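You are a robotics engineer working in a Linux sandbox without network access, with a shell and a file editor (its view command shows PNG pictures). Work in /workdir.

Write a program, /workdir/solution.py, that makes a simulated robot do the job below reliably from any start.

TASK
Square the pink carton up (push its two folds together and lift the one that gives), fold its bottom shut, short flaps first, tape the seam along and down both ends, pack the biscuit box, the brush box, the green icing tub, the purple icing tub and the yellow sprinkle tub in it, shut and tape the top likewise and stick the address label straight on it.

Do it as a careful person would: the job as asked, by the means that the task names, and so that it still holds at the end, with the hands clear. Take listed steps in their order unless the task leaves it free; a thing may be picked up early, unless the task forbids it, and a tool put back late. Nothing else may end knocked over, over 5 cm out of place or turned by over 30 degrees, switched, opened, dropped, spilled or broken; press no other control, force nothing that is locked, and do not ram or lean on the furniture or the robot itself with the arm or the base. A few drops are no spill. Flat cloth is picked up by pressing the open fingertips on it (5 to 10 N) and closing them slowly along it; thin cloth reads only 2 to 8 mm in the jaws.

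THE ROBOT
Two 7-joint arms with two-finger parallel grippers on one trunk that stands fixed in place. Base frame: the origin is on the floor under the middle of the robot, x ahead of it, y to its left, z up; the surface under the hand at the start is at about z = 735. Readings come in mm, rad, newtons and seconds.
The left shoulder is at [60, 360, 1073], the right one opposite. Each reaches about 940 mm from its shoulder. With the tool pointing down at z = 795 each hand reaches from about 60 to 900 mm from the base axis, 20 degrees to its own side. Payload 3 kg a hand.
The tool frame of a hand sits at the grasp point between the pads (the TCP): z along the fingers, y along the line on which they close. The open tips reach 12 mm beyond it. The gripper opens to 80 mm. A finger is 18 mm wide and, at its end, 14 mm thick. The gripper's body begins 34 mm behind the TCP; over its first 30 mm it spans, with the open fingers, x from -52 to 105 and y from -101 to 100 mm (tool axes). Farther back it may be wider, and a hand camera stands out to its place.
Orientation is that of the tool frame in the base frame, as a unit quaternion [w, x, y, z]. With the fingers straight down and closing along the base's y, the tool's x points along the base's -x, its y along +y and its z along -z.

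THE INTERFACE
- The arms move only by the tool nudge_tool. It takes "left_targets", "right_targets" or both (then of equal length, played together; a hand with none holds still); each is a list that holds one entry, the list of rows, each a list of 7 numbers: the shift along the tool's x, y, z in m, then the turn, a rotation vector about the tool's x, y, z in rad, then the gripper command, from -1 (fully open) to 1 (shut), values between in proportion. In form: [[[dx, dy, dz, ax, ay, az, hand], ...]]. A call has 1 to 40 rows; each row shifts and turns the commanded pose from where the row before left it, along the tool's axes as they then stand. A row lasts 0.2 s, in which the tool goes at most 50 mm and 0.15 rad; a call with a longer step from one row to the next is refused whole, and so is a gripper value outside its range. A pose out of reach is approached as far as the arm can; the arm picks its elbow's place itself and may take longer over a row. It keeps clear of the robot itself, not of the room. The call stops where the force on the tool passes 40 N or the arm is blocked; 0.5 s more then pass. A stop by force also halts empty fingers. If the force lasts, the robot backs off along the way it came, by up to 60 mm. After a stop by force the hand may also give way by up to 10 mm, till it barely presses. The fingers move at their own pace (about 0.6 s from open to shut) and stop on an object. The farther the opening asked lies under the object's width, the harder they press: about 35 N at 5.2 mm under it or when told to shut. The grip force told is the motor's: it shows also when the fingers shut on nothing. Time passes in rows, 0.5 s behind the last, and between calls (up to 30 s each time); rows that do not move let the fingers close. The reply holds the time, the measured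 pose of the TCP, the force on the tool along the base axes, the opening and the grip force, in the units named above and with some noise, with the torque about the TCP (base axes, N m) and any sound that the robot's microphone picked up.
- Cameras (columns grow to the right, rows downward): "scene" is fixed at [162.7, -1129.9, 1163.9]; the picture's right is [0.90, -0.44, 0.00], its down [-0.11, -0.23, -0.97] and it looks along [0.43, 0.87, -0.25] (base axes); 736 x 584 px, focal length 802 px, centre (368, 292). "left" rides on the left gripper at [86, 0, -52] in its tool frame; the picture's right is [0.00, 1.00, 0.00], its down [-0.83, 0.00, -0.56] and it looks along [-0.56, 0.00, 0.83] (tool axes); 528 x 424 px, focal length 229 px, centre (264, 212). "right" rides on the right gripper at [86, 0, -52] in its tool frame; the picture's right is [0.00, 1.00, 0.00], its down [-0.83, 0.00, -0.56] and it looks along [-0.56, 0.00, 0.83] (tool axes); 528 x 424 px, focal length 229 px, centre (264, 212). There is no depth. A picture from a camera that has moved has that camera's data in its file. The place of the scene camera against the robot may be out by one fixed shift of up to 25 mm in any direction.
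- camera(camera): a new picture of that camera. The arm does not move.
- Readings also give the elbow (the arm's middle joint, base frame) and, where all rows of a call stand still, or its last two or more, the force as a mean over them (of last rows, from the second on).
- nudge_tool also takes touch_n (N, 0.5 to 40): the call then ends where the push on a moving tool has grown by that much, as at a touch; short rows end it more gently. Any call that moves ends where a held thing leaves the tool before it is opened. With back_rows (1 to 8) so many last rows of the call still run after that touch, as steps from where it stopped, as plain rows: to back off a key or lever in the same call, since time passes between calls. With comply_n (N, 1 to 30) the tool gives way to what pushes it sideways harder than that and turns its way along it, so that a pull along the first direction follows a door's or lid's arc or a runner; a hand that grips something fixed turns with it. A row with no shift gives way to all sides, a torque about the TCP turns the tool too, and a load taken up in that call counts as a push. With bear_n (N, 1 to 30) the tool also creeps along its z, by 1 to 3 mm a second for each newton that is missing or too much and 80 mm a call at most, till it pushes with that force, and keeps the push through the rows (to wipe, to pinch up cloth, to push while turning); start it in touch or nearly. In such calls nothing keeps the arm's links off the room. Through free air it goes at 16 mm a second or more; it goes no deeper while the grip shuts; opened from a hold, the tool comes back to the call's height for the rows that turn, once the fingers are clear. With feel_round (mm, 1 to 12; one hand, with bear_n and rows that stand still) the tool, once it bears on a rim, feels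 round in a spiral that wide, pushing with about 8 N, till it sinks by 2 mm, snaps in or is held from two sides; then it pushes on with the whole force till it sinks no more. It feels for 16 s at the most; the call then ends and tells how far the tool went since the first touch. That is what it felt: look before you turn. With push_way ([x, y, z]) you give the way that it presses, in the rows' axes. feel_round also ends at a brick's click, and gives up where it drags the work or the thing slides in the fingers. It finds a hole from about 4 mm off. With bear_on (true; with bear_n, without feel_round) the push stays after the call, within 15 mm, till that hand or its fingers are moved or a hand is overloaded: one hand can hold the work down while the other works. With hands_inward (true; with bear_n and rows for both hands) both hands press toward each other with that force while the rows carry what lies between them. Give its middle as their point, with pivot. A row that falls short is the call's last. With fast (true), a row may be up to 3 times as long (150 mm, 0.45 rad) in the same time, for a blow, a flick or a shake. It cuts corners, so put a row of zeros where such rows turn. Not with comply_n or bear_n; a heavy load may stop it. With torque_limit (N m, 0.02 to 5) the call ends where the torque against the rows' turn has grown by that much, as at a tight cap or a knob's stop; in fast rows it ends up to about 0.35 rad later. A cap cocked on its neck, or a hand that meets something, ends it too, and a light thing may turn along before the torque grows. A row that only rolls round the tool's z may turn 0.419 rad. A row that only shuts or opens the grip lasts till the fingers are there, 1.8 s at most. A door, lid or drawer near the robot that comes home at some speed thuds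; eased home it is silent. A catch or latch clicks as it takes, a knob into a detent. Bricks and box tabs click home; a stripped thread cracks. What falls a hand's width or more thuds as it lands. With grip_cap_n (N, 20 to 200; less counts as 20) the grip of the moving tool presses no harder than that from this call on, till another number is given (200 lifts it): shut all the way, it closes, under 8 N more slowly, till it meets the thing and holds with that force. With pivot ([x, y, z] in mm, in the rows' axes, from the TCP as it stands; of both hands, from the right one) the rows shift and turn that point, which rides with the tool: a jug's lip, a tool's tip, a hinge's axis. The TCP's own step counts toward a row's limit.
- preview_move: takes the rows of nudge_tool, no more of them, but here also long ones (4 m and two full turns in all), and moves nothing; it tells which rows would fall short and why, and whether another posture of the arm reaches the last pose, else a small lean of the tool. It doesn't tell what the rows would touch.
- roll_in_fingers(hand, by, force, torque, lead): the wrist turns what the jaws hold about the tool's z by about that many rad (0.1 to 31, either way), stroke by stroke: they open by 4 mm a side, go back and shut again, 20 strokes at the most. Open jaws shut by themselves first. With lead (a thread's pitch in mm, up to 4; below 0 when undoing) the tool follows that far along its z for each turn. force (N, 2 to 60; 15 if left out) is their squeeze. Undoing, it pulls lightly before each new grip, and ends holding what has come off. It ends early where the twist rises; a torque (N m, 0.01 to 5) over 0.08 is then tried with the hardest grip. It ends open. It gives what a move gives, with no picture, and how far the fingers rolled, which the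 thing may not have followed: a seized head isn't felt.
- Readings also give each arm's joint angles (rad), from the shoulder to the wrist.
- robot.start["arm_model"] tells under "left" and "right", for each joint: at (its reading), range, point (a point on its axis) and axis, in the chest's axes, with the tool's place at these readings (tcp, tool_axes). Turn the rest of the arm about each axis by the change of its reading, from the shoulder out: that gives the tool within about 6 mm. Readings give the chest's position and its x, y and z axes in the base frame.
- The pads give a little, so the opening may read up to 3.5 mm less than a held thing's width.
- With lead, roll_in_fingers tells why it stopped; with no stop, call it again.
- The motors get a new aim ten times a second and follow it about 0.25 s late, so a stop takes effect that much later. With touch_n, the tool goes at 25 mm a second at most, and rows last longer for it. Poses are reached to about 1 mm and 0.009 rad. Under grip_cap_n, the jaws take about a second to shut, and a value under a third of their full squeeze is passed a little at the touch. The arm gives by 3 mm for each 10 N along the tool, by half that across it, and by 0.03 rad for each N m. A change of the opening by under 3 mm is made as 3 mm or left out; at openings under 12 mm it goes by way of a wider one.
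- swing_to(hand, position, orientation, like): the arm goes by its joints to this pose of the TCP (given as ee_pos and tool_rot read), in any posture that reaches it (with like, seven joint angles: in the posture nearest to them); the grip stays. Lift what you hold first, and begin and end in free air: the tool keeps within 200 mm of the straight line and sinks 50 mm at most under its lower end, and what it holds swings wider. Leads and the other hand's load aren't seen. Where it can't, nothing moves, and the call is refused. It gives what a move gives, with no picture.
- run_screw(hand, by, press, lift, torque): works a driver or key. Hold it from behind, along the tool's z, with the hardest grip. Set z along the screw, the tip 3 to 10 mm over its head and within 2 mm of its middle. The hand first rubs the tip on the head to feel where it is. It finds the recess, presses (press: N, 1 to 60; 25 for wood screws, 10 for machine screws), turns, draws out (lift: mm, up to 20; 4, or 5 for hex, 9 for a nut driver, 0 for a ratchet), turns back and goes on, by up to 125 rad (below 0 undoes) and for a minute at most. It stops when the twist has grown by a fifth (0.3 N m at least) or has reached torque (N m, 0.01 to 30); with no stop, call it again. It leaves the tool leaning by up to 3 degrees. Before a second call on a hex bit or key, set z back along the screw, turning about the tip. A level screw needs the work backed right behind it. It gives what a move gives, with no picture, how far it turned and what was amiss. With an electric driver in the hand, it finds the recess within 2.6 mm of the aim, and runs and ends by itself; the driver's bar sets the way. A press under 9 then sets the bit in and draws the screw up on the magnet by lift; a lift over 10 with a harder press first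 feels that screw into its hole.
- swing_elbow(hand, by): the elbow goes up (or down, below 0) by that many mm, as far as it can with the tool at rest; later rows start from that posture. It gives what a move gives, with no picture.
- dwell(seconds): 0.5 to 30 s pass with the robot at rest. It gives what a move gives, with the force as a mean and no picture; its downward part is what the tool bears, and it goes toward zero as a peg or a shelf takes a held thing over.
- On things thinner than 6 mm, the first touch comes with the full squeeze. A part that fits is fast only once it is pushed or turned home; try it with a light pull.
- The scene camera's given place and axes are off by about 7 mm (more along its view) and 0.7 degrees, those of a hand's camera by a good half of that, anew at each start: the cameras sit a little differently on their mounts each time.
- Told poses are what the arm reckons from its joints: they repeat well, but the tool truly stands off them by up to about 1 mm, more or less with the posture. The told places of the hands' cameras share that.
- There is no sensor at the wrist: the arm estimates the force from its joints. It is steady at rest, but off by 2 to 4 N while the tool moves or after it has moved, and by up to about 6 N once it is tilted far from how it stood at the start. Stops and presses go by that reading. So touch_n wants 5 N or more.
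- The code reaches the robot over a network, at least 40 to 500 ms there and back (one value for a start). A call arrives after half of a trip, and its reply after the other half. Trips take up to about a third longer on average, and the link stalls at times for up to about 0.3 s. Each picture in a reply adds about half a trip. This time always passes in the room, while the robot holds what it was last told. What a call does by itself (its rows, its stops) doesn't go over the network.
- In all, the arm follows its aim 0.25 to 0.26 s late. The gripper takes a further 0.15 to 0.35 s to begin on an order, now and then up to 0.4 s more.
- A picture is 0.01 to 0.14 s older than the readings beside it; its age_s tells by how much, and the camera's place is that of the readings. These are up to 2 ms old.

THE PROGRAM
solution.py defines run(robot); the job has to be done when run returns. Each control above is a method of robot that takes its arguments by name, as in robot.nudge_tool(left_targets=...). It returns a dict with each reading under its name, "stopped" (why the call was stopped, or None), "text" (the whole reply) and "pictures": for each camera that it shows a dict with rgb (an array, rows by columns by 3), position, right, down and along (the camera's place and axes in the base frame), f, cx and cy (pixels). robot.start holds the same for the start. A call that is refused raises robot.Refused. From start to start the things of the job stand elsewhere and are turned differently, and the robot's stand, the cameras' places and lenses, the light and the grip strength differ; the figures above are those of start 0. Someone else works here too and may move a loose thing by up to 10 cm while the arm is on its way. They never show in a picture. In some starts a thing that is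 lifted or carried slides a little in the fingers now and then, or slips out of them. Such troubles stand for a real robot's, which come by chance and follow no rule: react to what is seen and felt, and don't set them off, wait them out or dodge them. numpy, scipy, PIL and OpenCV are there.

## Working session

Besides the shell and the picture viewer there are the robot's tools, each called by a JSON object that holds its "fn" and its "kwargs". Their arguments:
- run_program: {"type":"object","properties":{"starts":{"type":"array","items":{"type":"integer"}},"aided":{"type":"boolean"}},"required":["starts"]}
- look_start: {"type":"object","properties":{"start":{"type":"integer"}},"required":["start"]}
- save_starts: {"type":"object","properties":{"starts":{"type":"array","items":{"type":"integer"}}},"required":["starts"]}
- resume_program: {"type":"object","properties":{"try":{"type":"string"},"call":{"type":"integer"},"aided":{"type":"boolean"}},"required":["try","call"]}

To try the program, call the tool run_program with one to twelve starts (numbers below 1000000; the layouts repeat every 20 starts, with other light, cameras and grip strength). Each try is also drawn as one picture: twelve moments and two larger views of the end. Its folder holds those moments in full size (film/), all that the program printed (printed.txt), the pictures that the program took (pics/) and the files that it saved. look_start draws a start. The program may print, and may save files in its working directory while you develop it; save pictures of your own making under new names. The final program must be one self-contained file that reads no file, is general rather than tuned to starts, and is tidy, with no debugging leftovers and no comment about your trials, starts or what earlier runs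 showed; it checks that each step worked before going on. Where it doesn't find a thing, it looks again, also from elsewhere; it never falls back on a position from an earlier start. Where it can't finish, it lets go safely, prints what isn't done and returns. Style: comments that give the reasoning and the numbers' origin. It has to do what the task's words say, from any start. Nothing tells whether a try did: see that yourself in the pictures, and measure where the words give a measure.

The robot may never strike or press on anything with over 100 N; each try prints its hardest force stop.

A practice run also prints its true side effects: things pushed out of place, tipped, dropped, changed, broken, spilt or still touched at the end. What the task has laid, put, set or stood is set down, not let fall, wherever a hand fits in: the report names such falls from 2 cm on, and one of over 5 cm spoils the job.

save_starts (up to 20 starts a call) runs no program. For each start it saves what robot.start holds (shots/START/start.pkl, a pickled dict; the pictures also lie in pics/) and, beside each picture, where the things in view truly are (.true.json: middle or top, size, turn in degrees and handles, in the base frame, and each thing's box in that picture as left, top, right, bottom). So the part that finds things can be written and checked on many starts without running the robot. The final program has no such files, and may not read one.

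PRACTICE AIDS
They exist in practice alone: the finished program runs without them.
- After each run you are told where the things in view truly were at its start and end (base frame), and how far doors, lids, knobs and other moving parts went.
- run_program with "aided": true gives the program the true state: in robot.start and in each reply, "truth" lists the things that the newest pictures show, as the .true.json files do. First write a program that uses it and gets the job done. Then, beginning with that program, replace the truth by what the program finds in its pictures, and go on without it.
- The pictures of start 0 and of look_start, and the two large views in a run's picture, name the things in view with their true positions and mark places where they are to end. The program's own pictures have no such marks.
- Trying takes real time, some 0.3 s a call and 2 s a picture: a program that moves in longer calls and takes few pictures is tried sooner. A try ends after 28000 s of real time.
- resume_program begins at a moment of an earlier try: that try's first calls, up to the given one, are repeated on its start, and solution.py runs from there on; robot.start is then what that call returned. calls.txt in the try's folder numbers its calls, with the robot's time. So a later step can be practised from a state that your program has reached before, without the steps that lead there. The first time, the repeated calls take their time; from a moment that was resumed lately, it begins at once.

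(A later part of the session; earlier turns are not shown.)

```bash
cd /workdir; cat src/i_pack.py src/j_label.py src/k_main.py src/z_dev.py
```

```text
# ---------------------------------------------------------------- packing

# The short flaps are bent far into the carton to make them stay, which leaves the goods only the middle 60 mm
# of its length: three tubs on the floor, the biscuit box across them and the brush box on top. The hand is
# nearly as long as the opening, so it dips in tilted and leans its camera clear of the rim.
# `bite` is the TCP's height as a thing is taken and `depth` as it is let go, both above the work top: taken by its
# top, a thing hangs as deep into the carton as can be.
Berth = namedtuple('Berth', 'along across bite depth tilt lean')
BERTHS = dict(zip(GOODS, (Berth(-18, 36, 37, 61, 14, 20), Berth(-18, -36, 37, 61, 14, 20), Berth(18, 0, 37, 61, 14, 14),
                          Berth(0, 0, 32, 75, 0, 14), Berth(0, 0, 15, 93, 0, 0))))


def pick_way(name, place, turn):
    pose = vec(*place[:2], TABLE + BERTHS[name].bite), leaning(rot(Z, place[2] + turn) @ X, -BERTHS[name].lean)
    return [shifted(pose, Z * rise) for rise in (240, 45, 0)]


def stow_way(name, box, side):
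    berth = BERTHS[name]
    R = rot(np.cross(box.s * (np.sign(berth.along) or 1), Z), berth.tilt) @ leaning(box.f * side, -berth.lean)
    return [(box.foot(up) + berth.along * box.s + berth.across * box.f, R) for up in (265, 165, berth.depth)]


def stow_side(b, name, hand):
    """To which side of the carton the hand's camera is best turned, as (score, side)."""
    sides = [np.sign(BERTHS[name].across)] if BERTHS[name].across else (-1, 1)
    return max((b.score({hand: stow_way(name, b.box, side)}, alone=True), side) for side in sides)


def picks(b, name, box, place=None):
    """Turns at which the hand fits over the thing, as (room, turn), roomiest first."""
    length, width, _, _ = GOODS[name]
    place, blocks = b.places[name] if place is None else place, b.clutter(name)
    if box:                                                # with its splayed flaps
        blocks += [(*box.rim[:2], box.yaw, along, across, box.rim[2] + 35, 0) for along, across in ((END + 72, 78), (END, 78 + 72))]
    return sorted(((min(gap_to_blocks(hand_balls(pick_way(name, place, turn)[2:], width + 18), blocks), 15), turn)
                   for turn in range(0, 360, 15 if length == width else 180)), reverse=True)


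def draw_out(b, name):
    """Slides a box clear where something tall beside it leaves no room for the hand's body.

    For that the fingers stand in line with the box, so that the body is no wider than it.
    """
    length, width, height, _ = GOODS[name]
    blocks = b.clutter(name) + b.blocks['carton']

    def way_for(place, turn):
        pose = vec(*place[:2], TABLE + height + TIP), rot(Z, place[2] + turn) @ DOWN
        return [shifted(pose, Z * rise) for rise in (220, 0)]

    def merit(move, turn):
        here, there = b.places[name], b.places[name] + move
        room = min(gap_to_blocks(hand_balls(way_for(here, turn)[1:] + way_for(there, turn)[1:], 60), blocks),
                   gap_to_blocks(outline(cuboid(there, length, width, 9, 9)[[0, 2, 6, 4]]), blocks))
        return (min(room, 8) + picks(b, name, None, there)[0][0] + picks(b, name, b.box, there)[0][0] / 4
                - np.linalg.norm(move) / 12)

    moves = [vec(dx, dy, 0) for dx in range(-60, 21, 20) for dy in range(-60, 61, 20)]
    move, turn = max(((move, turn) for move in moves for turn in (90, -90)), key=lambda choice: merit(*choice))
    hand = max(HANDS, key=lambda hand: b.score({hand: way_for(b.places[name], turn)}, alone=True))
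    b.park(other(hand))
    b.ready({hand: way_for(b.places[name], turn)}, 60)
    start = close_in(b, hand, name, lambda place: way_for(place, turn))[1]
    b.drag(hand, start, shifted(start, move))
    note(b, name, b.places[name] + move)
    if not find(b, name, look(b, hand)):
        raise Trouble(f'the {name} is not seen')


def make_way(b):
    """Slides the carton away from the next of the goods where the hand does not fit between."""
    waiting = [name for name in GOODS if name not in b.packed]

    def merit(box):
        passed = [Box(x, y, 90, True) for x, y in ((box.rim[0], b.box.rim[1]), box.rim[:2])]
        if min(gap_to_blocks(footprint(at), b.clutter()) for at in passed) < 8:
            return -np.inf
        rooms = [min(picks(b, name, box)[0][0], 10) for name in waiting]
        return 2 * rooms[0] + sum(rooms) - np.abs(box.rim - b.box.rim).sum() / 25

    if picks(b, waiting[0], b.box)[0][0] < 8:
        x, y, _ = b.box.rim
        xs = [x, *np.arange(x - 25, max(b.edge + 70, 320), -25)]
        shove(b, max((Box(x, y + dy, 90, True) for x in xs for dy in range(-100, 101, 25)), key=merit))


def fetch(b, name):
    length, width, height, _ = GOODS[name]
    for _ in range(3):
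        if length > width and picks(b, name, None)[0][0] < 5:
            draw_out(b, name)
    make_way(b)
    choices = []
    for hand in HANDS:
        stowing = stow_side(b, name, hand)[0]
        for room, turn in picks(b, name, b.box)[:16]:
            way = pick_way(name, b.places[name], turn)
            if options := b.options({hand: way}, alone=True):
                swing = np.abs(options[0][1][hand] - b.get(hand, 'joint angles')).max()
                # The leaflet leans back right behind the goods, so the hand should reach little past them.
                past = (hand_balls(way[2:], width + 18) - np.r_[way[2][0], 0]) @ vec(1, 0, -0.5, 1)
                choices.append((min(options[0][0], stowing, 0.3) + room / 30 - swing / 50 - past.max() / 250, hand, turn))
    if not choices:
        raise Trouble(f'the {name} is out of reach')
    _, hand, turn = max(choices)
    b.park(other(hand))
    b.ready({hand: pick_way(name, b.places[name], turn)}, width + 18)
    way = close_in(b, hand, name, lambda place: pick_way(name, place, turn))
    b.move(hand, way[1])
    if b.move(hand, way[2], step=5, touch_n=8) and b.aim[hand][0][2] > way[2][0][2] + 3:
        raise Trouble(f'the hand meets something above the {name}')
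    radius = 0.65 * max(width, height)
    b.take(hand, name, width, np.array([[x * (length - width), 0, BERTHS[name].bite - height / 2, radius] for x in (-0.5, 0, 0.5)]))
    b.move(hand, way[0], step=25)


def stow(b, hand):
    name = b.held[hand].name
    width, side = GOODS[name][1], stow_side(b, name, hand)[1]

    def check():
        if not b.grips(hand, width):
            b.let_go(hand, width + 18)
            raise Trouble(f'the {name} has slipped out of the hand')

    check()
    b.ready({hand: stow_way(name, b.box, side)})
    way = stow_way(name, see_carton(b), side)
    b.move(hand, *way[:2])
    check()
    b.move(hand, shifted(way[2], 50 * Z), step=15)
    if b.move(hand, way[2], step=5, touch_n=7) and b.aim[hand][0][2] > way[2][0][2] + 14:
        raise Trouble(f'the {name} does not go in')
    b.let_go(hand, width + 8)
    b.move(hand, way[1], step=15)
    b.move(hand, way[0])


def lies_inside(b, name, views):
    """Whether a good part of the thing's top is seen in the carton; walls and shade may hide the rest."""
    length, width, height, colour = GOODS[name]
    berth = BERTHS[name]
    level = b.box.foot(min(berth.depth - berth.bite, 6 if length == width else 99) + height)
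    points = level + grid(np.arange(-96, 97, 4), np.arange(-68, 69, 4), 0) @ rot(Z, b.box.yaw).T
    return max(np.prod(view.share(colour, points)) for view in views) * 4 * 4 > 0.15 * length * width


def pack(b, name):
    if not b.held:
        if name not in b.blocks and lies_inside(b, name, look(b, *HANDS)):
            return b.packed.append(name)
        fetch(b, name)
    hand, = b.held
    stow(b, hand)
    if not lies_inside(b, name, look(b, hand)):
        raise Trouble(f'the {name} is not seen in the carton')
    b.packed.append(name)


def shut_top(b):
    if max(b.box.flaps.values()) < -30:
        shove(b, work_place(b, True))
    shut(b)


# ---------------------------------------------------------------- the address label

LABEL_BITE = 17                  # how much of the label's free end the fingers take


def pinching(tip, way, pitch):
    """The left hand's pose that holds the label at this point, running along `way` and down by `pitch`.

    The fingers cross the label at 35 degrees. Straight along it, the wrist would be stretched and could not turn.
    """
    R = frame(way * cosd(pitch) - Z * sind(pitch), np.cross(Z, way)) @ rot(Y, 35)
    return tip - R[:, 2] * TIP, R


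def peel_way(place):
    """Gets under the end that overhangs the feeder, lifts that stiff end as the jaws shut, and draws the label off."""
    way = rot(Z, place[2]) @ X
    tip = vec(*place[:2], FEEDER_TOP) - way * (LABEL_LENGTH / 2 - LABEL_BITE)
    return [pinching(tip + Z * up - way * back, way, pitch) for back, up, pitch in
            ((50, 130, 35), (50, 35, 35), (0, 7, 35), (0, 17, 35), (20, 55, 35), (0, 200, 85))]


def label_spot(box, along):
    # As on the leaflet: in the middle of one long flap's length, 33 mm beside the seam.
    return box.top + 33 * box.f + along * box.s


def lay_way(box):
    """The hanging end lands first; the hand then draws back and down, so that the label trails and cannot curl under.

    Held flatter than this, the wrist would be stretched and the elbow would swing out to the wall.
    """
    return [pinching(label_spot(box, along) + up * Z, -box.s, pitch) for along, up, pitch in
            ((50, 190, 85), (-21, 122, 65), (-21, 90, 65), (-2, 79, 65), (17, 59, 65), (28, 39, 65), (35, 23, 65))]


def press_way(box, along, lean):
    pose = tip_pose(label_spot(box, along), leaning(-box.s, lean), 1 if lean else 0)
    return [shifted(pose, up * Z) for up in (10, -8)]


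def press(b, way):
    """Comes down to a touch and 3 mm on, which is some 10 N."""
    b.move('right', way[0], step=20)
    b.move('right', way[1], touch_n=6)
    b.shift('right', -3 * Z, still=3)


def peel(b):
    b.park('right')
    b.ready({'left': peel_way(b.places['label']) + lay_way(b.box)}, 50)
    close_in(b, 'left', 'label', lambda place: peel_way(place)[:3])
    way = peel_way(b.places['label'])
    b.move('left', way[1])
    b.move('left', way[2], step=6, still=1)
    b.jaws('left', 14)
    b.move('left', way[3], step=4, still=4, jaws=0)
    b.held['left'] = Hold('label', b.places['label'], way[3])
    b.move('left', way[4], step=6)
    b.move('left', way[5], lay_way(b.box)[0], step=25)


def lay_label(b):
    """The right hand pins the label's far end before the left one lets go; it would else follow the fingers."""
    way = lay_way(b.box)
    if b.score({'left': way}, stay=('left',), alone=True) < 0.25:
        with suppress(Trouble):
            b.ready({'left': way})                         # the long way here has let the posture drift
    watch = shifted(press_way(b.box, -45, 35)[0], 130 * Z - 70 * b.box.s)
    b.ready({'left': way + way[-1:], 'right': [watch] * len(way) + press_way(b.box, -30, 55)[1:]}, 36, stay=('left',))
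    box = see_carton(b, 'scene', 'right')
    way = lay_way(box)
    b.move('left', *way[:2], step=15)
    b.move('left', *way[2:], step=5)
    first, second = (press_way(box, along, 55) for along in (-46, -30))
    press(b, first)
    b.move('right', first[0])
    press(b, second)
    b.let_go('left', 8)
    b.packed.append('label')
    b.move('left', pinching(label_spot(box, 60) + 43 * Z, -box.s, 65), step=3)
    b.move('left', shifted(way[0], 50 * box.s))
    b.move('right', second[0])


def rub_label(b):
    b.park('left')
    for along in (-8, 18, 44, -40):
        way = press_way(b.box, along, 0)
        press(b, way)
        b.move('right', way[0])
    b.shift('right', 150 * Z)


def label_on_top(b):
    """The label's (x, y, yaw) on the carton, or None."""
    b.home()
    views, guess = look(b), vec(*label_spot(b.box, 0)[:2], b.box.yaw)
    guesses = [guess + np.r_[along * b.box.s[:2], 0] for along in (0, -25, 25)]
    return best_fit(views[1:], label_shape(b.box.top[2]), guesses, vec(30, 30, 20), 0.5)


def stick_label(b):
    if b.held or label_on_top(b) is None:
        if not b.held:
            peel(b)
        lay_label(b)
    else:
        b.ready({'right': [shifted(press_way(b.box, 0, 0)[0], 150 * Z), *press_way(b.box, 0, 0)]}, 36)
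    rub_label(b)
    place = label_on_top(b)
    if place is None:
        raise Trouble('the label is not seen on the carton')
    if abs(place[2] - b.box.yaw) > 10:
        print(f'The label is {abs(place[2] - b.box.yaw):.0f} degrees off straight.')


# ---------------------------------------------------------------- the job

STEPS = (('finding the things', survey), ('squaring the carton up', square_up), ('standing it bottom up', upend),
         ('folding the bottom shut', shut), ('taping the bottom', seal), ('turning the carton over', turn_over),
         ('opening its top out', open_out), *((f'packing the {name}', partial(pack, name=name)) for name in GOODS),
         ('folding the top shut', shut_top), ('taping the top', seal), ('sticking the label on', stick_label))
TRIES = 4                        # each step looks at how things stand and does only what is still missing


def withdraw(b):
    """Lifts the hands straight up out of whatever they are in, the higher one first."""
    b.aim = {hand: b.pose(hand) for hand in HANDS}
    clear = max([TABLE + 200] + [block[5] + 70 for block in b.blocks.get('carton', [])])
    for hand in sorted(HANDS, key=lambda hand: -b.aim[hand][0][2]):
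        rise = clear + 130 * (hand in b.held) - b.aim[hand][0][2]
        if rise > 0:
            with suppress(Trouble):                        # as high as it goes; the swing from there checks its way
                b.shift(hand, rise * Z, step=15)
    b.part_arms()


def give_up(b):
    """Sets down what is still held, where it was taken, and rests the hands."""
    for hand, (name, _, grip) in list(b.held.items()):
        if name == 'tape gun':
            put_gun_back(b)
        else:
            b.ready({hand: [shifted(grip, 200 * Z), grip]})
            b.move(hand, shifted(grip, 30 * Z), step=20)
            b.move(hand, grip, step=5, touch_n=7)
            b.let_go(hand, min(b.get(hand, 'grip_width') + 16, 80))
            b.shift(hand, 200 * Z, step=20)
    b.home()


def carry_out(b, words, step):
    for tried in range(TRIES):
        try:
            if tried and step is not survey and not b.held:
                survey(b)
            step(b)
            return True
        except Trouble as trouble:
            print(f'While {words}: {trouble}.')
            withdraw(b)
    return False


def run(robot):
    b = Bot(robot)
    for k, (words, step) in enumerate(STEPS):
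        if not carry_out(b, words, step):
            print('Not done: ' + ', '.join(words for words, _ in STEPS[k:]) + '.')
            try:
                give_up(b)
            except Trouble as trouble:
                print(f'While clearing the hands: {trouble}.')
            return
    print('The carton is packed, taped and labelled.')


# ---- development only
import json, time, traceback
np.set_printoptions(precision=1, suppress=True, linewidth=200)
_LOG = open('log.txt', 'w'); _LOOKS = open('looks.jsonl', 'w')
def debug(*a):
    _LOG.write(' '.join(str(x) for x in a) + '\n'); _LOG.flush()
_print = print
def print(*a): _print(*a, f'[#{_B.n} t={_B.reading["t"]:.0f}]'); debug('PRINT', *a)
def _wrap(owner, name):
    def deco(new):
        old = owner[name] if isinstance(owner, dict) else getattr(owner, name)
        f = lambda *a, **k: new(old, *a, **k)
        owner.__setitem__(name, f) if isinstance(owner, dict) else setattr(owner, name, f)
    return deco
G = globals()
@_wrap(Bot, '__init__')
def _(old, self, robot):
    global _B
    old(self, robot); self.truth = {}; self.n = 0; self.step = ''; _B = self
@_wrap(Bot, 'call')
def _(old, b, control, **kw):
    try: rep = old(b, control, **kw)
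    except Trouble as e:
        debug('   >>', str(e)[:200]); raise
    b.n += 1
    for t in rep.get('truth') or []: b.truth[t['name']] = t
    if control != 'camera':
        hs = [h for h in HANDS if h + '_targets' in kw or kw.get('hand') == h]
        where = '<'.join(f.name for f in traceback.extract_stack()[::-1] if f.name not in ('_', '<lambda>', 'call', 'go', 'move', 'shift', 'run', 'carry_out', '<genexpr>', 'swing'))
        debug(f"#{b.n} {b.reading['t']:.0f}s", '<'.join(where.split('<')[:2]), *(f"{h[0].upper()}{b.get(h,'ee_pos').round().astype(int)} F{b.get(h,'contact_force').round().astype(int)} w{b.get(h,'grip_width')}" for h in hs))
    for l in rep['text'].split('\n'):
        if not any(l.startswith(k) for k in ('t:', 'left_', 'right_', 'chest', 'left joints', 'right joints', 'taken', 'hardest press', 'stops so far')): debug('   >>', l[:300])
    return rep
@_wrap(Bot, 'route')
def _(old, b, hand, *a):
    gap, route = old(b, hand, *a)
    if gap < 12: debug('   route', hand, len(route), round(gap))
    return gap, route
@_wrap(Bot, 'ready')
def _(old, b, ways, jaws=None, **k):
    s = b.score(ways, **k)
    if s < 0.12: debug('   ready score', round(s, 2))
    return old(b, ways, jaws, **k)
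@_wrap(G, 'look')
def _(old, b, *cams, **k):
    b.truth = {}; V = old(b, *cams, **k)
    _LOOKS.write(json.dumps({'n': b.n, 'kind': traceback.extract_stack()[-3].name, 'step': b.step, 'cams': cams or CAMERAS, 'truth': b.truth, 'mounts': b.mounts,
                             'reading': {k: v for k, v in b.reading.items() if k.startswith(('left_', 'right_')) or k == 't'}}, default=lambda a: np.asarray(a).tolist()) + '\n'); _LOOKS.flush()
    return V
_FITS = []
@_wrap(G, 'fit')
def _(old, *a, **k):
    r = old(*a, **k); _FITS.append(f'{r[1]:.2f}/{r[2]}'); return r
def _fits():
    s = ' '.join(_FITS); _FITS.clear(); return s
def true_carton(T, standing):
    th = ([T[n]['now'] for n in T if n.endswith(('left wall', 'right wall'))] + [180 - T[n]['now'] for n in T if n.endswith('back wall')] + [np.nan])[0]
    if 'pink carton' not in T: return None
    c = T['pink carton']; a = vec(cosd(c['yaw']), sind(c['yaw']), 0)
    if not standing: return vec(*(vec(*c['centre']) - 105 * a)[:2], c['yaw'], th)
    up = c['centre'][2] < 845; t0 = 90 if np.isnan(th) else th; n = np.cross(Z, a) * (-1 if up else 1)
    C = vec(*c['centre']) + n * (1.5 + 75 * sind(t0)) + a * 75 * cosd(t0); box = Box(C[0], C[1], c['yaw'], up, 0, [np.nan] * 4)
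    for name, t in T.items():
        if name.endswith('top flap' if up else 'bottom flap'):
            d = vec(*t['pivot']) - box.rim
            box.flaps[('left' if d @ box.s > 0 else 'right') if abs(d @ box.s) > 50 else ('far' if d @ box.f > 0 else 'near')] = t['now']
    box.skew = (90 - th) * np.sign((a @ box.s) * (n @ box.f)); return box.numbers()
@_wrap(G, 'find_carton')
def _(old, b, views):
    ok = old(b, views); t = true_carton(b.truth, bool(b.box)); x = (b.box or b.tube).numbers() if ok else None
    e = None if t is None or x is None else x - t
    debug(f'   #{b.n} carton', x if x is None else x.round(), _fits(), *([] if e is None else ['err', e[:4], 'true', t[4:].round(), 'BAD' * bool(np.abs(e[:2]).max() > 3 and b.lessons)])); return ok
@_wrap(G, 'find')
def _(old, b, name, views):
    ok = old(b, name, views); t = b.truth.get({'tape gun': 'red tape gun', 'label': 'address label'}.get(name, name)); e = []
    if ok and t:
        e = b.places[name] - vec(*t.get('handles', [t['centre']])[0][:2], t['yaw'] + 90 * (name == 'label')); e[2] = wrap(e[2], 180) * (not name.endswith('tub')); e = ['err', e, 'BAD' * bool(np.abs(e).max() > (3 if len(views) < 3 else 5))]
    debug(f'   #{b.n} find', name, b.places[name].round() if ok else None, _fits(), *e); return ok
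@_wrap(G, 'see_held')
def _(old, b, hand, *c):
    s = old(b, hand, *c); name, place, grip = b.held[hand]; t = b.truth.get({'tape gun': 'red tape gun'}.get(name, name)); p, R = b.pose(hand); e = []
    if t: e = ['true', grip[1].T @ (vec(*place[:2], TABLE + (GOODS[name][2] / 2 if name in GOODS else 29)) - grip[0]) - R.T @ (vec(*t.get('handles', [t['centre']])[0]) - p)]
    debug(f'   #{b.n} held', name, s, _fits(), *e); return s
@_wrap(G, 'lies_inside')
def _(old, b, name, views):
    ok = old(b, name, views); t = b.truth.get(name); box = b.box
    debug(f'   #{b.n} inside', name, ok, *([vec((vec(*t['centre']) - box.rim) @ box.s, (vec(*t['centre']) - box.rim) @ box.f, t['centre'][2]).round(), 'tilt', t['tilt']] if t else [])); return ok
for _n in ('taped', 'label_on_top', 'work_place'):
    @_wrap(G, _n)
    def _(old, b, *a, _n=_n):
        r = old(b, *a); debug(f'   #{b.n}', _n, r.numbers()[:2] if isinstance(r, Box) else r, _fits())
        if _n == 'label_on_top' and r is not None: d = vec(*r[:2], 0) - b.box.foot(-TABLE); print('label at', vec(d @ b.box.s, d @ b.box.f, r[2] - b.box.yaw))
        return r
@_wrap(G, 'learn_mounts')
def _(old, b, views):
    try: old(b, views)
    finally: debug('   mounts', b.mounts, _fits())
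@_wrap(G, 'carry_out')
def _(old, b, words, step):
    b.step = words; debug('=====', words, b.n, b.reading['t'], 'cpu', round(time.process_time()))
    try: return old(b, words, step)
    except Exception:
        debug(traceback.format_exc()); raise
```

```bash
cd /workdir; ls; ls tries 2>/dev/null | tail -5; cat dev/tr.sh; grep -n "def grid" -A4 src/c_vision.py; cat src/c_vision.py | sed -n 1,282p
```

```text
__pycache__
dev
pics
runs
shots
solution.py
src
start0
v
#!/bin/bash
# tr.sh run before after [width]
grep -v "heard: rip" /workdir/runs/$1/log.txt | grep -n -B${2:-6} -A${3:-0} "^PRINT While" | cut -d- -f2- | cut -c1-${4:-170}
11:def grid(xs, ys, z):
12-    x, y = np.meshgrid(xs, ys)
13-    return np.stack([x, y, np.full(x.shape, z)], -1)
14-
15-


# ---------------------------------------------------------------- pictures

# Hue, how far it may stray, least and most saturation, and least brightness against the grey work top.
COLOURS = {'pink': (343, 15, 0.11, 0.62, 0.12), 'red': (3, 8, 0.42, 1, 0.2), 'orange': (30, 11, 0.42, 1, 0.25),
           'yellow': (53, 13, 0.42, 1, 0.4), 'green': (109, 25, 0.25, 1, 0.25), 'blue': (218, 15, 0.28, 1, 0.3),
           'purple': (273, 20, 0.22, 1, 0.25), 'cream': (45, 17, 0.09, 0.5, 0.3), 'white': (0, 180, 0, 0.1, 1.25)}


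def grid(xs, ys, z):
    x, y = np.meshgrid(xs, ys)
    return np.stack([x, y, np.full(x.shape, z)], -1)


def sample(image, at, outside=0):
    at = np.clip(at, -9999, 9999).astype(np.float32)
    return cv2.remap(image, at[..., 0], at[..., 1], cv2.INTER_LINEAR, borderValue=outside)


class View:
    """A picture, white-balanced on the work top, with the parts known that the robot itself hides.

    `mount` is how far the camera sits off its told place: a shift in mm and a turn in degrees, in its own axes.
    """

    def __init__(self, camera, picture, mount, balls, cast):
        self.camera, self.mount = camera, mount
        self.eye, self.axes = np.array(picture['position']), np.array([picture[k] for k in ('right', 'down', 'along')]).T
        self.f, self.centre = picture['f'], vec(picture['cx'], picture['cy']) - 0.5
        rgb = np.asarray(picture['rgb'], np.float32)
        self.clear = np.ones(rgb.shape[:2], np.float32)
        self.clear[int(self.centre[1] + 0.78 * self.f):] = 0           # the gripper's body, in a hand's picture
        for at, depth, radius in zip(*self.project(balls[:, :3]), balls[:, 3]):
            # A ball off the axis is drawn out by the wide lens.
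            wide = self.f * radius / max(depth, radius) * np.hypot(1, np.linalg.norm(at - self.centre) / self.f / 1.4)
            if depth > radius and np.abs(at).max() < 2000:
                cv2.circle(self.clear, tuple(map(int, at)), int(wide + 3), 0, -1)
        at = self.project(grid(np.arange(380, 760, 6), np.arange(-450, 450, 6), TABLE))[0]
        top = sample(rgb, at)[sample(self.clear, at) > 0.99]
        top = top[(top.min(1) > 45) & (top.max(1) < 250)]
        if cast is None:                               # a camera keeps its tint; only its exposure changes
            cast = np.median(top[np.ptp(top, axis=1) < 0.22 * top.max(1)], 0)
        greys = (top / cast)[np.ptp(top / cast, axis=1) < 0.07 * (top / cast).max(1)]
        self.cast = cast * (np.median(greys) if len(greys) > 200 else 1)
        self.burnt = 255 / self.cast.max()             # white is clipped, and has to stay white
        self.rgb = np.minimum(rgb / self.cast, self.burnt).astype(np.float32)
        self.hsv = cv2.cvtColor(cv2.GaussianBlur(self.rgb, (0, 0), 0.7), cv2.COLOR_RGB2HSV)
        self.masks = {}

    def project(self, points, mount=None):
        mount = self.mount if mount is None else mount
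        local = ((points - self.eye) @ self.axes - mount[:3]) @ Rotation.from_rotvec(np.radians(mount[3:])).as_matrix()
        return self.centre + self.f * local[..., :2] / np.maximum(local[..., 2:], 5), local[..., 2]

    def mask(self, colour):
        if colour not in self.masks:
            hue, stray, least, most, bright = COLOURS[colour]
            h, s, v = np.moveaxis(self.hsv, -1, 0)
            if colour in ('yellow', 'green', 'blue', 'purple'):        # glare washes these glossy things out
                least = np.where(v > min(1.15, 0.92 * self.burnt), 0.6 * least, least)
            found = (np.abs(wrap(h - hue)) <= stray) & (s >= least) & (s <= most) & (v > min(bright, 0.92 * self.burnt))
            if colour == 'cream':                                      # in strong light it fades to white
                found |= (s < least) & (v > min(1.4, 0.95 * self.burnt))
            # Closing covers the print on things.
            self.masks[colour] = cv2.morphologyEx(found.astype(np.float32), cv2.MORPH_CLOSE, np.ones((5, 5)))
        return self.masks[colour]

    def share(self, colour, points):
        """How many of the points can be seen, and which share of those has the colour."""
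        at = self.project(points.reshape(1, -1, 3))[0]
        seen = sample(self.clear, at) > 0.99
        return seen.sum(), sample(self.mask(colour), at)[seen].sum() / max(seen.sum(), 1)

    def draw(self, solids):
        """What convex solids cover of the picture; also their vertices' pixels and depths, and which make their hulls."""
        corners, depth = self.project(np.vstack(solids))
        corners = np.clip(corners, -3000, 3000).astype(np.float32)
        covered, hulls, first = np.zeros_like(self.clear), [], 0
        for solid in solids:
            hulls.append(first + cv2.convexHull(corners[first:first + len(solid)], returnPoints=False)[:, 0])
            cv2.fillConvexPoly(covered, np.rint(corners[hulls[-1]] * 16).astype(np.int32), 1, shift=4)
            first += len(solid)
        return covered, corners, depth, hulls

    def outline(self, solids, gap):
        """Points on the solids' outline: the two vertices that each lies between, how far along, and the normal."""
        (covered, corners, depth, hulls), edges = self.draw(solids), []
        for hull in hulls:
            for i, j in zip(hull, np.roll(hull, -1)):
                run = corners[j] - corners[i]
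                length = np.linalg.norm(run)
                if length > 1 and min(depth[i], depth[j]) > 20:
                    n = int(np.clip(length / 5, 1, 40))
                    edges += [(i, j, (k + 0.5) / n, run[1] / length, -run[0] / length) for k in range(n)]
        edges = np.array(edges).reshape(-1, 5)
        at = self.project(on_edges(solids, edges))[0][:, None] + edges[:, None, 3:] * vec(-gap, 0, 2.5, gap + 2)[:, None]
        if len(edges):
            keep = (sample(covered, at)[:, 2:].max(1) < 0.5) & (sample(self.clear, at).min(1) > 0.99)
            edges, at = edges[keep], at[keep]
        return edges, at[:, 1]

    def edges(self, colour, at, normals, reach):
        """How far along each normal the colour ends, in pixels; nan where it does not within `reach`."""
        wide = max(3, reach // 2)
        steps = np.arange(-reach - wide + 0.5, reach + wide)
        sums = np.cumsum(sample(self.mask(colour), at[:, None] + normals[:, None] * steps[:, None]), 1)
        sums = np.c_[np.zeros(len(at)), sums]
        fall = (2 * sums[:, wide:-wide] - sums[:, :-2 * wide] - sums[:, 2 * wide:]) / wide
        best = np.argmax(fall - 0.2 * np.abs(np.linspace(-1, 1, 2 * reach + 1)), 1)
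        found = best - reach
        # Blur is even-handed in the pixels' values, so the fine place is where half of their change is made.
        # Hue counts for more than brightness there, since shadows lie along edges.
        profile = sample(self.rgb, at[:, None] + normals[:, None] * (found[:, None] + np.arange(-3.5, 4))[..., None])
        profile -= profile[:, -2:].mean(1, keepdims=True)
        change = profile[:, :2].mean(1, keepdims=True)
        tint = change - 0.9 * change.mean(2, keepdims=True)
        fine = np.clip(np.sum(profile * tint, 2) / (np.sum(change * tint, 2) + 1e-6), 0, 1)[:, 1:-1].sum(1) - 3
        return np.where(fall[np.arange(len(at)), best] > 0.5, found + fine, np.nan)


def on_edges(solids, edges):
    corners, k = np.vstack(solids), edges[:, 2:3]
    return corners[edges[:, 0].astype(int)] * (1 - k) + corners[edges[:, 1].astype(int)] * k


def fit(views, shape, guess, doubt, reach=12, loose=None):
    """Moves a shape till its outline lies on the edges of its colour in all views.

    `shape(numbers, eye)` gives {colour: convex solids}; `doubt` is how far off each guessed number may be.
    `loose` tells the same of camera mounts that are to be fitted along. Returns the numbers, the share of
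    the visible outline that was met, and how many points that is.
    """
    loose, n = loose or {}, len(guess)
    mounts = {view.camera: view.mount for view in views if view.camera in loose}
    prior = np.concatenate([guess, *mounts.values()]).astype(float)
    doubt = np.concatenate([doubt, *(loose[camera] for camera in mounts)])
    x = prior.copy()

    def places(x, marks):
        """Where the outline's points lie along their normals, in pixels."""
        out = []
        for view, colour, edges in marks:
            mount = x[n:].reshape(-1, 6)[list(mounts).index(view.camera)] if view.camera in mounts else None
            out.append(np.sum(view.project(on_edges(shape(x[:n], view.eye)[colour], edges), mount)[0] * edges[:, 3:], 1))
        return np.concatenate(out)

    for span in [r for r in (30, 30, 20, 20, 12, 12, 7, 4, 3) if r <= reach]:
        marks, offsets = [], []
        for view in views:
            for colour, solids in shape(x[:n], view.eye).items():
                edges, at = view.outline(solids, min(span, 6))
                if len(edges):
                    # The shapes are good to a millimetre at best, so from near by that is the unit, not a pixel.
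                    zoom = max(1, view.f / np.linalg.norm(np.vstack(solids).mean(0) - view.eye))
                    offsets.append(view.edges(colour, at, edges[:, 3:] * zoom, span))
                    marks.append((view, colour, edges * vec(1, 1, 1, 1 / zoom, 1 / zoom)))
        if not marks:
            return x[:n], 0, 0
        offsets, here = np.concatenate(offsets), places(x, marks)
        found = np.isfinite(offsets)
        slopes = np.array([(places(x + 0.01 * step, marks) - here) / 0.01 for step in np.eye(len(x))]).T[found]
        move = np.zeros(len(x))
        for scale in span * vec(1, 0.5, 0.25, 0.25):
            # Neighbouring points share their errors, so each counts as if it were good to 2 pixels only.
            weights = 0.25 / (1 + ((offsets[found] - slopes @ move) / scale) ** 2) ** 2
            move = np.linalg.solve(slopes.T * weights @ slopes + np.diag(doubt ** -2),
                                   slopes.T * weights @ offsets[found] + (prior - x) / doubt ** 2)
        x += move
        for k, mount in enumerate(mounts.values()):
            mount[:] = x[n + 6 * k:n + 6 * k + 6]
    met = np.sum(np.abs(offsets[found] - slopes @ move) < 2)
    return x[:n], met / len(offsets), met


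def grope(views, shape, guess, spans):
    """Shifts each number in turn, by up to its span at a time, so that the shape covers most pink and least else."""
    worth = [view.clear * (view.mask('pink') - 0.5) for view in views]

    def merit(numbers):
        covers = sum(np.vdot(view.draw(shape(numbers, view.eye)['pink'])[0], pixels) for view, pixels in zip(views, worth))
        return covers - 200 * np.sum(np.abs(numbers - guess) / (spans + 1e-6))

    numbers = np.array(guess, float)
    for scale in (1, 1, 0.5, 0.25):
        for step in np.diag(spans)[spans > 0]:
            tries = numbers + scale * np.linspace(-1, 1, 7)[:, None] * step
            tries[:, 4:] = np.clip(tries[:, 4:], -80, 92)          # where flaps can be
            numbers = max(tries, key=merit)
    return numbers


def search(views, colour, z, length, width, yaws, count=3):
    """The likeliest (x, y, yaw) for a patch of this colour and size at this height, with none of it round about."""
    cell = max(3, width // 16)
    xs, ys = np.arange(180, 960, cell), np.arange(-640, 640, cell)
    votes, voters = 0, 0.5
    for view in views:
        at = view.project(grid(xs, ys, z))[0]
        seen = sample(view.clear, at)
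        votes, voters = votes + seen * sample(view.mask(colour), at), voters + seen
    patch, scores = (votes / voters).astype(np.float32), []
    steps = np.arange(-(length // cell), length // cell + 1) * cell * 1.0
    for yaw in yaws:
        along, across, _ = np.moveaxis(np.abs(grid(steps, steps, 0) @ rot(Z, yaw)), -1, 0)
        beyond = np.maximum(along - length / 2, across - width / 2)
        inside, around = beyond < 0, (beyond > 0) & (beyond < 6 * cell)
        scores.append(cv2.filter2D(patch, -1, inside / inside.sum() - around / around.sum()))
    scores, places = np.array(scores), []
    for _ in range(count):
        k, i, j = np.unravel_index(scores.argmax(), scores.shape)
        if scores[k, i, j] > 0.12:
            places.append(vec(xs[j], ys[i], yaws[k]))
        scores[:, max(i - 10, 0):i + 11, max(j - 10, 0):j + 11] = 0
    return places


# ---------------------------------------------------------------- shapes, as convex solids

def cuboid(place, length, width, low, high, ahead=0, aside=0):
    corners = [(ahead + i * length / 2, aside + j * width / 2, z) for i in (-1, 1) for j in (-1, 1) for z in (low, high)]
    return np.array(corners) @ rot(Z, place[2]).T + vec(*place[:2], TABLE)


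def cylinder(place, radius, low, high, ahead=0, aside=0):
    ring = [(ahead + radius * cosd(a), aside + radius * sind(a), z) for a in range(0, 360, 10) for z in (low, high)]
    return np.array(ring) @ rot(Z, place[2]).T + vec(*place[:2], TABLE)


def carton_faces(middle, along, across, axis, skew, ends, eye):
    """The faces of the carton's walls and flaps that are turned to the eye; the cut edges are not pink.

    `ends` gives, for the end that `axis` points to and for the other, the flaps' angles in the order of SIDES.
    The small allowances are measured from pictures: walls overlap at the corners, and slots part the flaps.
    """
    slant = across * cosd(skew) + along * sind(skew)
    walls = [(side * LENGTH / 2 * along, side * (along * cosd(skew) - across * sind(skew)), slant, WIDTH / 2, 48.7)
             for side in (1, -1)] + [(side * WIDTH / 2 * slant, side * across, along, LENGTH / 2, 52) for side in (1, -1)]
    faces = []

    def add(crease, run, half, normal):
        crease = crease + np.sign((eye - crease) @ normal) * normal
        faces.append(np.array([crease - half, crease + half, crease + half + run, crease - half + run]))

    for k, (at, out, way, half, hinge) in enumerate(walls):
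        at = middle + at + CARD / 2 * out
        add(at - 52 * axis, 104 * axis, (half + 2.5) * way, out)
        for up, angles in zip((axis, -axis), ends):
            run, normal = up * cosd(angles[k]) - out * sind(angles[k]), out * cosd(angles[k]) + up * sind(angles[k])
            add(at + hinge * up + out - normal, FLAP * run, (half - 1.8) * way, normal)
    return {'pink': faces}


def tube_shape(numbers, eye):
    tube = Tube(*numbers)
    middle = tube.fold + (LENGTH + WIDTH * cosd(tube.theta)) / 2 * tube.u + (CARD + WIDTH / 2 * sind(tube.theta)) * Z
    return carton_faces(middle, tube.u, Z, tube.v, 90 - tube.theta, np.zeros((2, 4)), eye)


def box_shape(upright):
    def shape(numbers, eye):
        box = Box(*numbers[:3], upright)
        return carton_faces(box.rim - (53.2 if upright else 51.1) * Z, box.s, box.f, Z, numbers[3], (numbers[4:], [90 * upright] * 4), eye)

    return shape


def goods_shape(name):
    length, width, height, colour = GOODS[name]
    if length == width:
        return lambda place, eye: {colour: [cylinder(place, 23.8, 0, 34.2)]}
    return lambda place, eye: {colour: [cuboid(place, length, width, 0, height)]}


def gun_shape(place, eye):
    """The handle, the hub and the roll of the lying tape gun."""
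    return {'red': [cuboid(place, 128, 20.7, 15.3, 43.4, 6.5), cylinder(place, 35, 53, 53.7, 130.5, 27.2)],
            'orange': [cylinder(place, 53.2, 5, 54.2, 130.5, 27.2)]}


def label_shape(height):
    return lambda place, eye: {'white': [cuboid(place, LABEL_LENGTH, LABEL_WIDTH, height - TABLE, height - TABLE)]}
```

```bash
cd /workdir; ls runs | tail -30 | tr '\n' ' '; echo; for r in runs/075*; do grep -h -A1 -E "hold_flaps|up_right_wall" $r/log.txt | grep " carton " | cut -c1-140 | head -4; echo; done 2>/dev/null | head -40; sed -n 1,40p dev/world.py
```

```text
074_start15 074_start18 074_start19 074_start2 074_start3 074_start5 074_start6 074_start9 075_start100 075_start104 075_start107 075_start108 075_start110 075_start111 075_start112 075_start113 075_start114 075_start115 075_start116 075_start117 076_start101 076_start102 076_start103 076_start105 076_start106 076_start108 076_start109 076_start110 076_start116 076_start117 
   #110 carton [509. -12.  92.  -2.  92.  92.  42.  45.] 0.89/408 err [ 0.9 -0.4 -0.2 -0.1] true [92. 90. 42. 45.] 
   #131 carton [510. -13.  93.  -2.  92.  92.  90.  90.] 0.90/207 err [ 0.5 -0.6  0.8 -0.2] true [92. 90. 90. 90.] 
   #385 carton [502. -24.  89.   2.  92.  92.  31.  34.] 0.85/383 err [-0.2  0.2  0.4 -0.1] true [95. 94. 32. 33.] 
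   #406 carton [505.  -3.  88.   2.  92.  92.  90.  90.] 0.82/126 err [ 0.3 -2.3  0.8  0.1] true [95. 94. 90. 90.] 

   #147 carton [441.   8.  92.  -2.  92.  92.  45.  46.] 0.87/386 err [1.1 1.  0.7 0.1] true [92. 92. 45. 46.] 
   #168 carton [441.   3.  92.   1.  92.  92.  90.  90.] 0.76/156 err [ 1.3 -5.   0.3  3.3] true [92. 92. 90. 90.] BAD
   #446 carton [448.   7.  88.   2.  92.  92.  32.  33.] 0.74/323 0.74/323 0.74/323 err [-0.4  0.6 -0.5 -0.1] true [95. 94. 33. 33.] 
   #467 carton [450.  22.  86.   2.  92.  92.  90.  90.] 0.71/95 0.71/95 0.71/95 err [-0.5 -6.  -0.  -0.4] true [95. 94. 90. 90.] BAD

   #129 carton [478. -46.  92.  -2.  92.  92.  24.  33.] 0.82/401 err [ 2.2  0.9  0.6 -0.2] true [91. 92. 25. 33.] 
   #150 carton [527. -40.  85.  -1.  92.  92.  90.  90.] 0.13/22 0.79/142 err [ 1.2 -0.6 -0.6 -3.9] true [94. 92. 47. 33.] 

   #117 carton [491. -32.  91.  -2.  92.  92.  44.  45.] 0.89/390 err [ 1.7  1.1  0.3 -0.1] true [92. 91. 45. 44.] 
   #138 carton [490. -35.  91.  -2.  92.  92.  90.  90.] 0.89/187 err [ 0.7 -1.9  0.3  0.5] true [92. 91. 90. 90.] 


   #151 carton [573. -44.  89.  -2.  92.  92.  42.  44.] 0.84/370 err [ 2.1  1.1 -0.  -0.1] true [91. 92. 43. 44.] 
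   #172 carton [574. -49.  89.  -1.  92.  92.  90.  90.] 0.82/165 err [ 2.9 -4.8  0.3  1. ] true [91. 91. 90. 90.] BAD
   #241 carton [573. -44.  89.  -2.  92.  92.  90.  90.] 0.86/355 err [ 1.8  0.4 -0.1 -0.1] true [91. 91. 90. 90.] 
   #262 carton [575. -49.  89.  -2.  92.  92.  90.  90.] 0.84/166 err [ 3.4 -3.4  0.3  0.8] true [91. 91. 90. 90.] BAD

   #116 carton [510. -35.  92.  -2.  92.  92.  40.  44.] 0.88/391 err [ 2.3  1.   0.1 -0. ] true [92. 92. 40. 44.] 
   #137 carton [511. -36.  93.  -3.  92.  92.  90.  90.] 0.87/179 err [ 2.7 -0.3 -0.2 -0.8] true [92. 92. 90. 90.] 

   #131 carton [459.  -4.  94.  -3.  92.  92.  29.  33.] 0.83/361 err [ 1.8  1.   0.5 -0.3] true [91. 92. 29. 33.] 
   #152 carton [506.   6.  89.  -2.  92.  92.  90.  90.] 0.75/117 0.83/133 err [ 1.6 -1.8 -0.8 -3.9] true [91. 92. 45. 32.] 

   #111 carton [440. -75.  91.  -2.  92.  92.  43.  45.] 0.87/377 err [1.  0.3 0.4 0. ] true [90. 92. 43. 45.] 
   #132 carton [440. -76.  92.  -2.  92.  92.  90.  90.] 0.87/168 err [ 0.6 -0.3  0.7 -0.2] true [90. 92. 90. 90.] 
   #478 carton [446. -75.  89.   2.  92.  92.  31.  35.] 0.85/351 err [ 0.1  0.3 -0.  -0.2] true [94. 93. 31. 35.] 
   #499 carton [447. -80.  88.   0.  92.  92.  90.  90.] 0.72/140 0.72/140 0.72/140 err [-0.7 -4.8 -0.3 -1.5] true [94. 93. 90. 90.] BAD


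   #114 carton [434. -47.  93.  -3.  92.  92.  38.  45.] 0.82/418 err [ 1.5 -0.6  0.2 -0.3] true [91. 93. 38. 46.] 
   #135 carton [435. -47.  94.  -3.  92.  92.  90.  90.] 0.88/230 err [ 1.7 -1.2  0.7 -0.8] true [91. 93. 90. 90.] 
   #478 carton [435. -19.  89.   2.  92.  92.  32.  35.] 0.77/344 err [ 0.6 -2.2  0.7 -0.5] true [95. 94. 32. 35.] 
   #499 carton [437.   1.  87.   1.  92.  92.  90.  90.] 0.78/117 err [ 0.8 -2.   0.7 -1.2] true [95. 94. 90. 90.] 

   #152 carton [571. -11.  91.  -2.  92.  92.  42.  46.] 0.93/371 err [ 2.   0.6 -0.4 -0. ] true [93. 91. 42. 46.] 
import sys, glob, json, pickle, time
for f in sorted(glob.glob('/workdir/src/[a-y]_*.py')): exec(open(f).read())
np.set_printoptions(precision=1, suppress=True, linewidth=200)
def heading(v): return np.degrees(np.arctan2(v[1], v[0]))
class Rb:
    def __init__(s,i): s.start=pickle.load(open(f'/workdir/shots/{i%20}/start.pkl','rb'))
def things(i):
    seen={}
    for f in sorted(glob.glob(f'/workdir/shots/{i}/pics/000_*.true.json')):
        for t in json.load(open(f))['things']: seen[t['name']]=t
    for d in sorted(glob.glob(f'/workdir/runs/*_start{i}/looks.jsonl')):
        for l in list(open(d))[:3]:
            l=json.loads(l)
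            if l['n']<16:
                for n,t in l['truth'].items(): seen.setdefault(n,t)
    return seen
def true_tube(T):
    if 'pink carton' in T:
        c = T['pink carton']; u = vec(cosd(c['yaw']), sind(c['yaw']), 0); o = vec(*c['centre'])
    else:
        w = T['pink carton back wall']; v = vec(*w['axis']) * np.sign(w['axis'][0]); u = np.cross(v, Z); o = vec(*w['centre']) - u * 150
    return Tube(*(o - 105 * u)[:2], heading(u), 2)
def world(i):
    b=Bot(Rb(i)); T=things(i); b.missing=[]
    for name in (*GOODS,'tape gun','label'):
        t=T.get({'tape gun': 'red tape gun', 'label': 'address label'}.get(name, name))
        if not t: b.missing.append(name); continue
        note(b,name,vec(*t.get('handles',[t['centre']])[0][:2], t['yaw']+90*(name=='label')))
    b.tube=true_tube(T); b.edge=(b.tube.fold+180*b.tube.u)[0]-150; b.T=T
    return b
```

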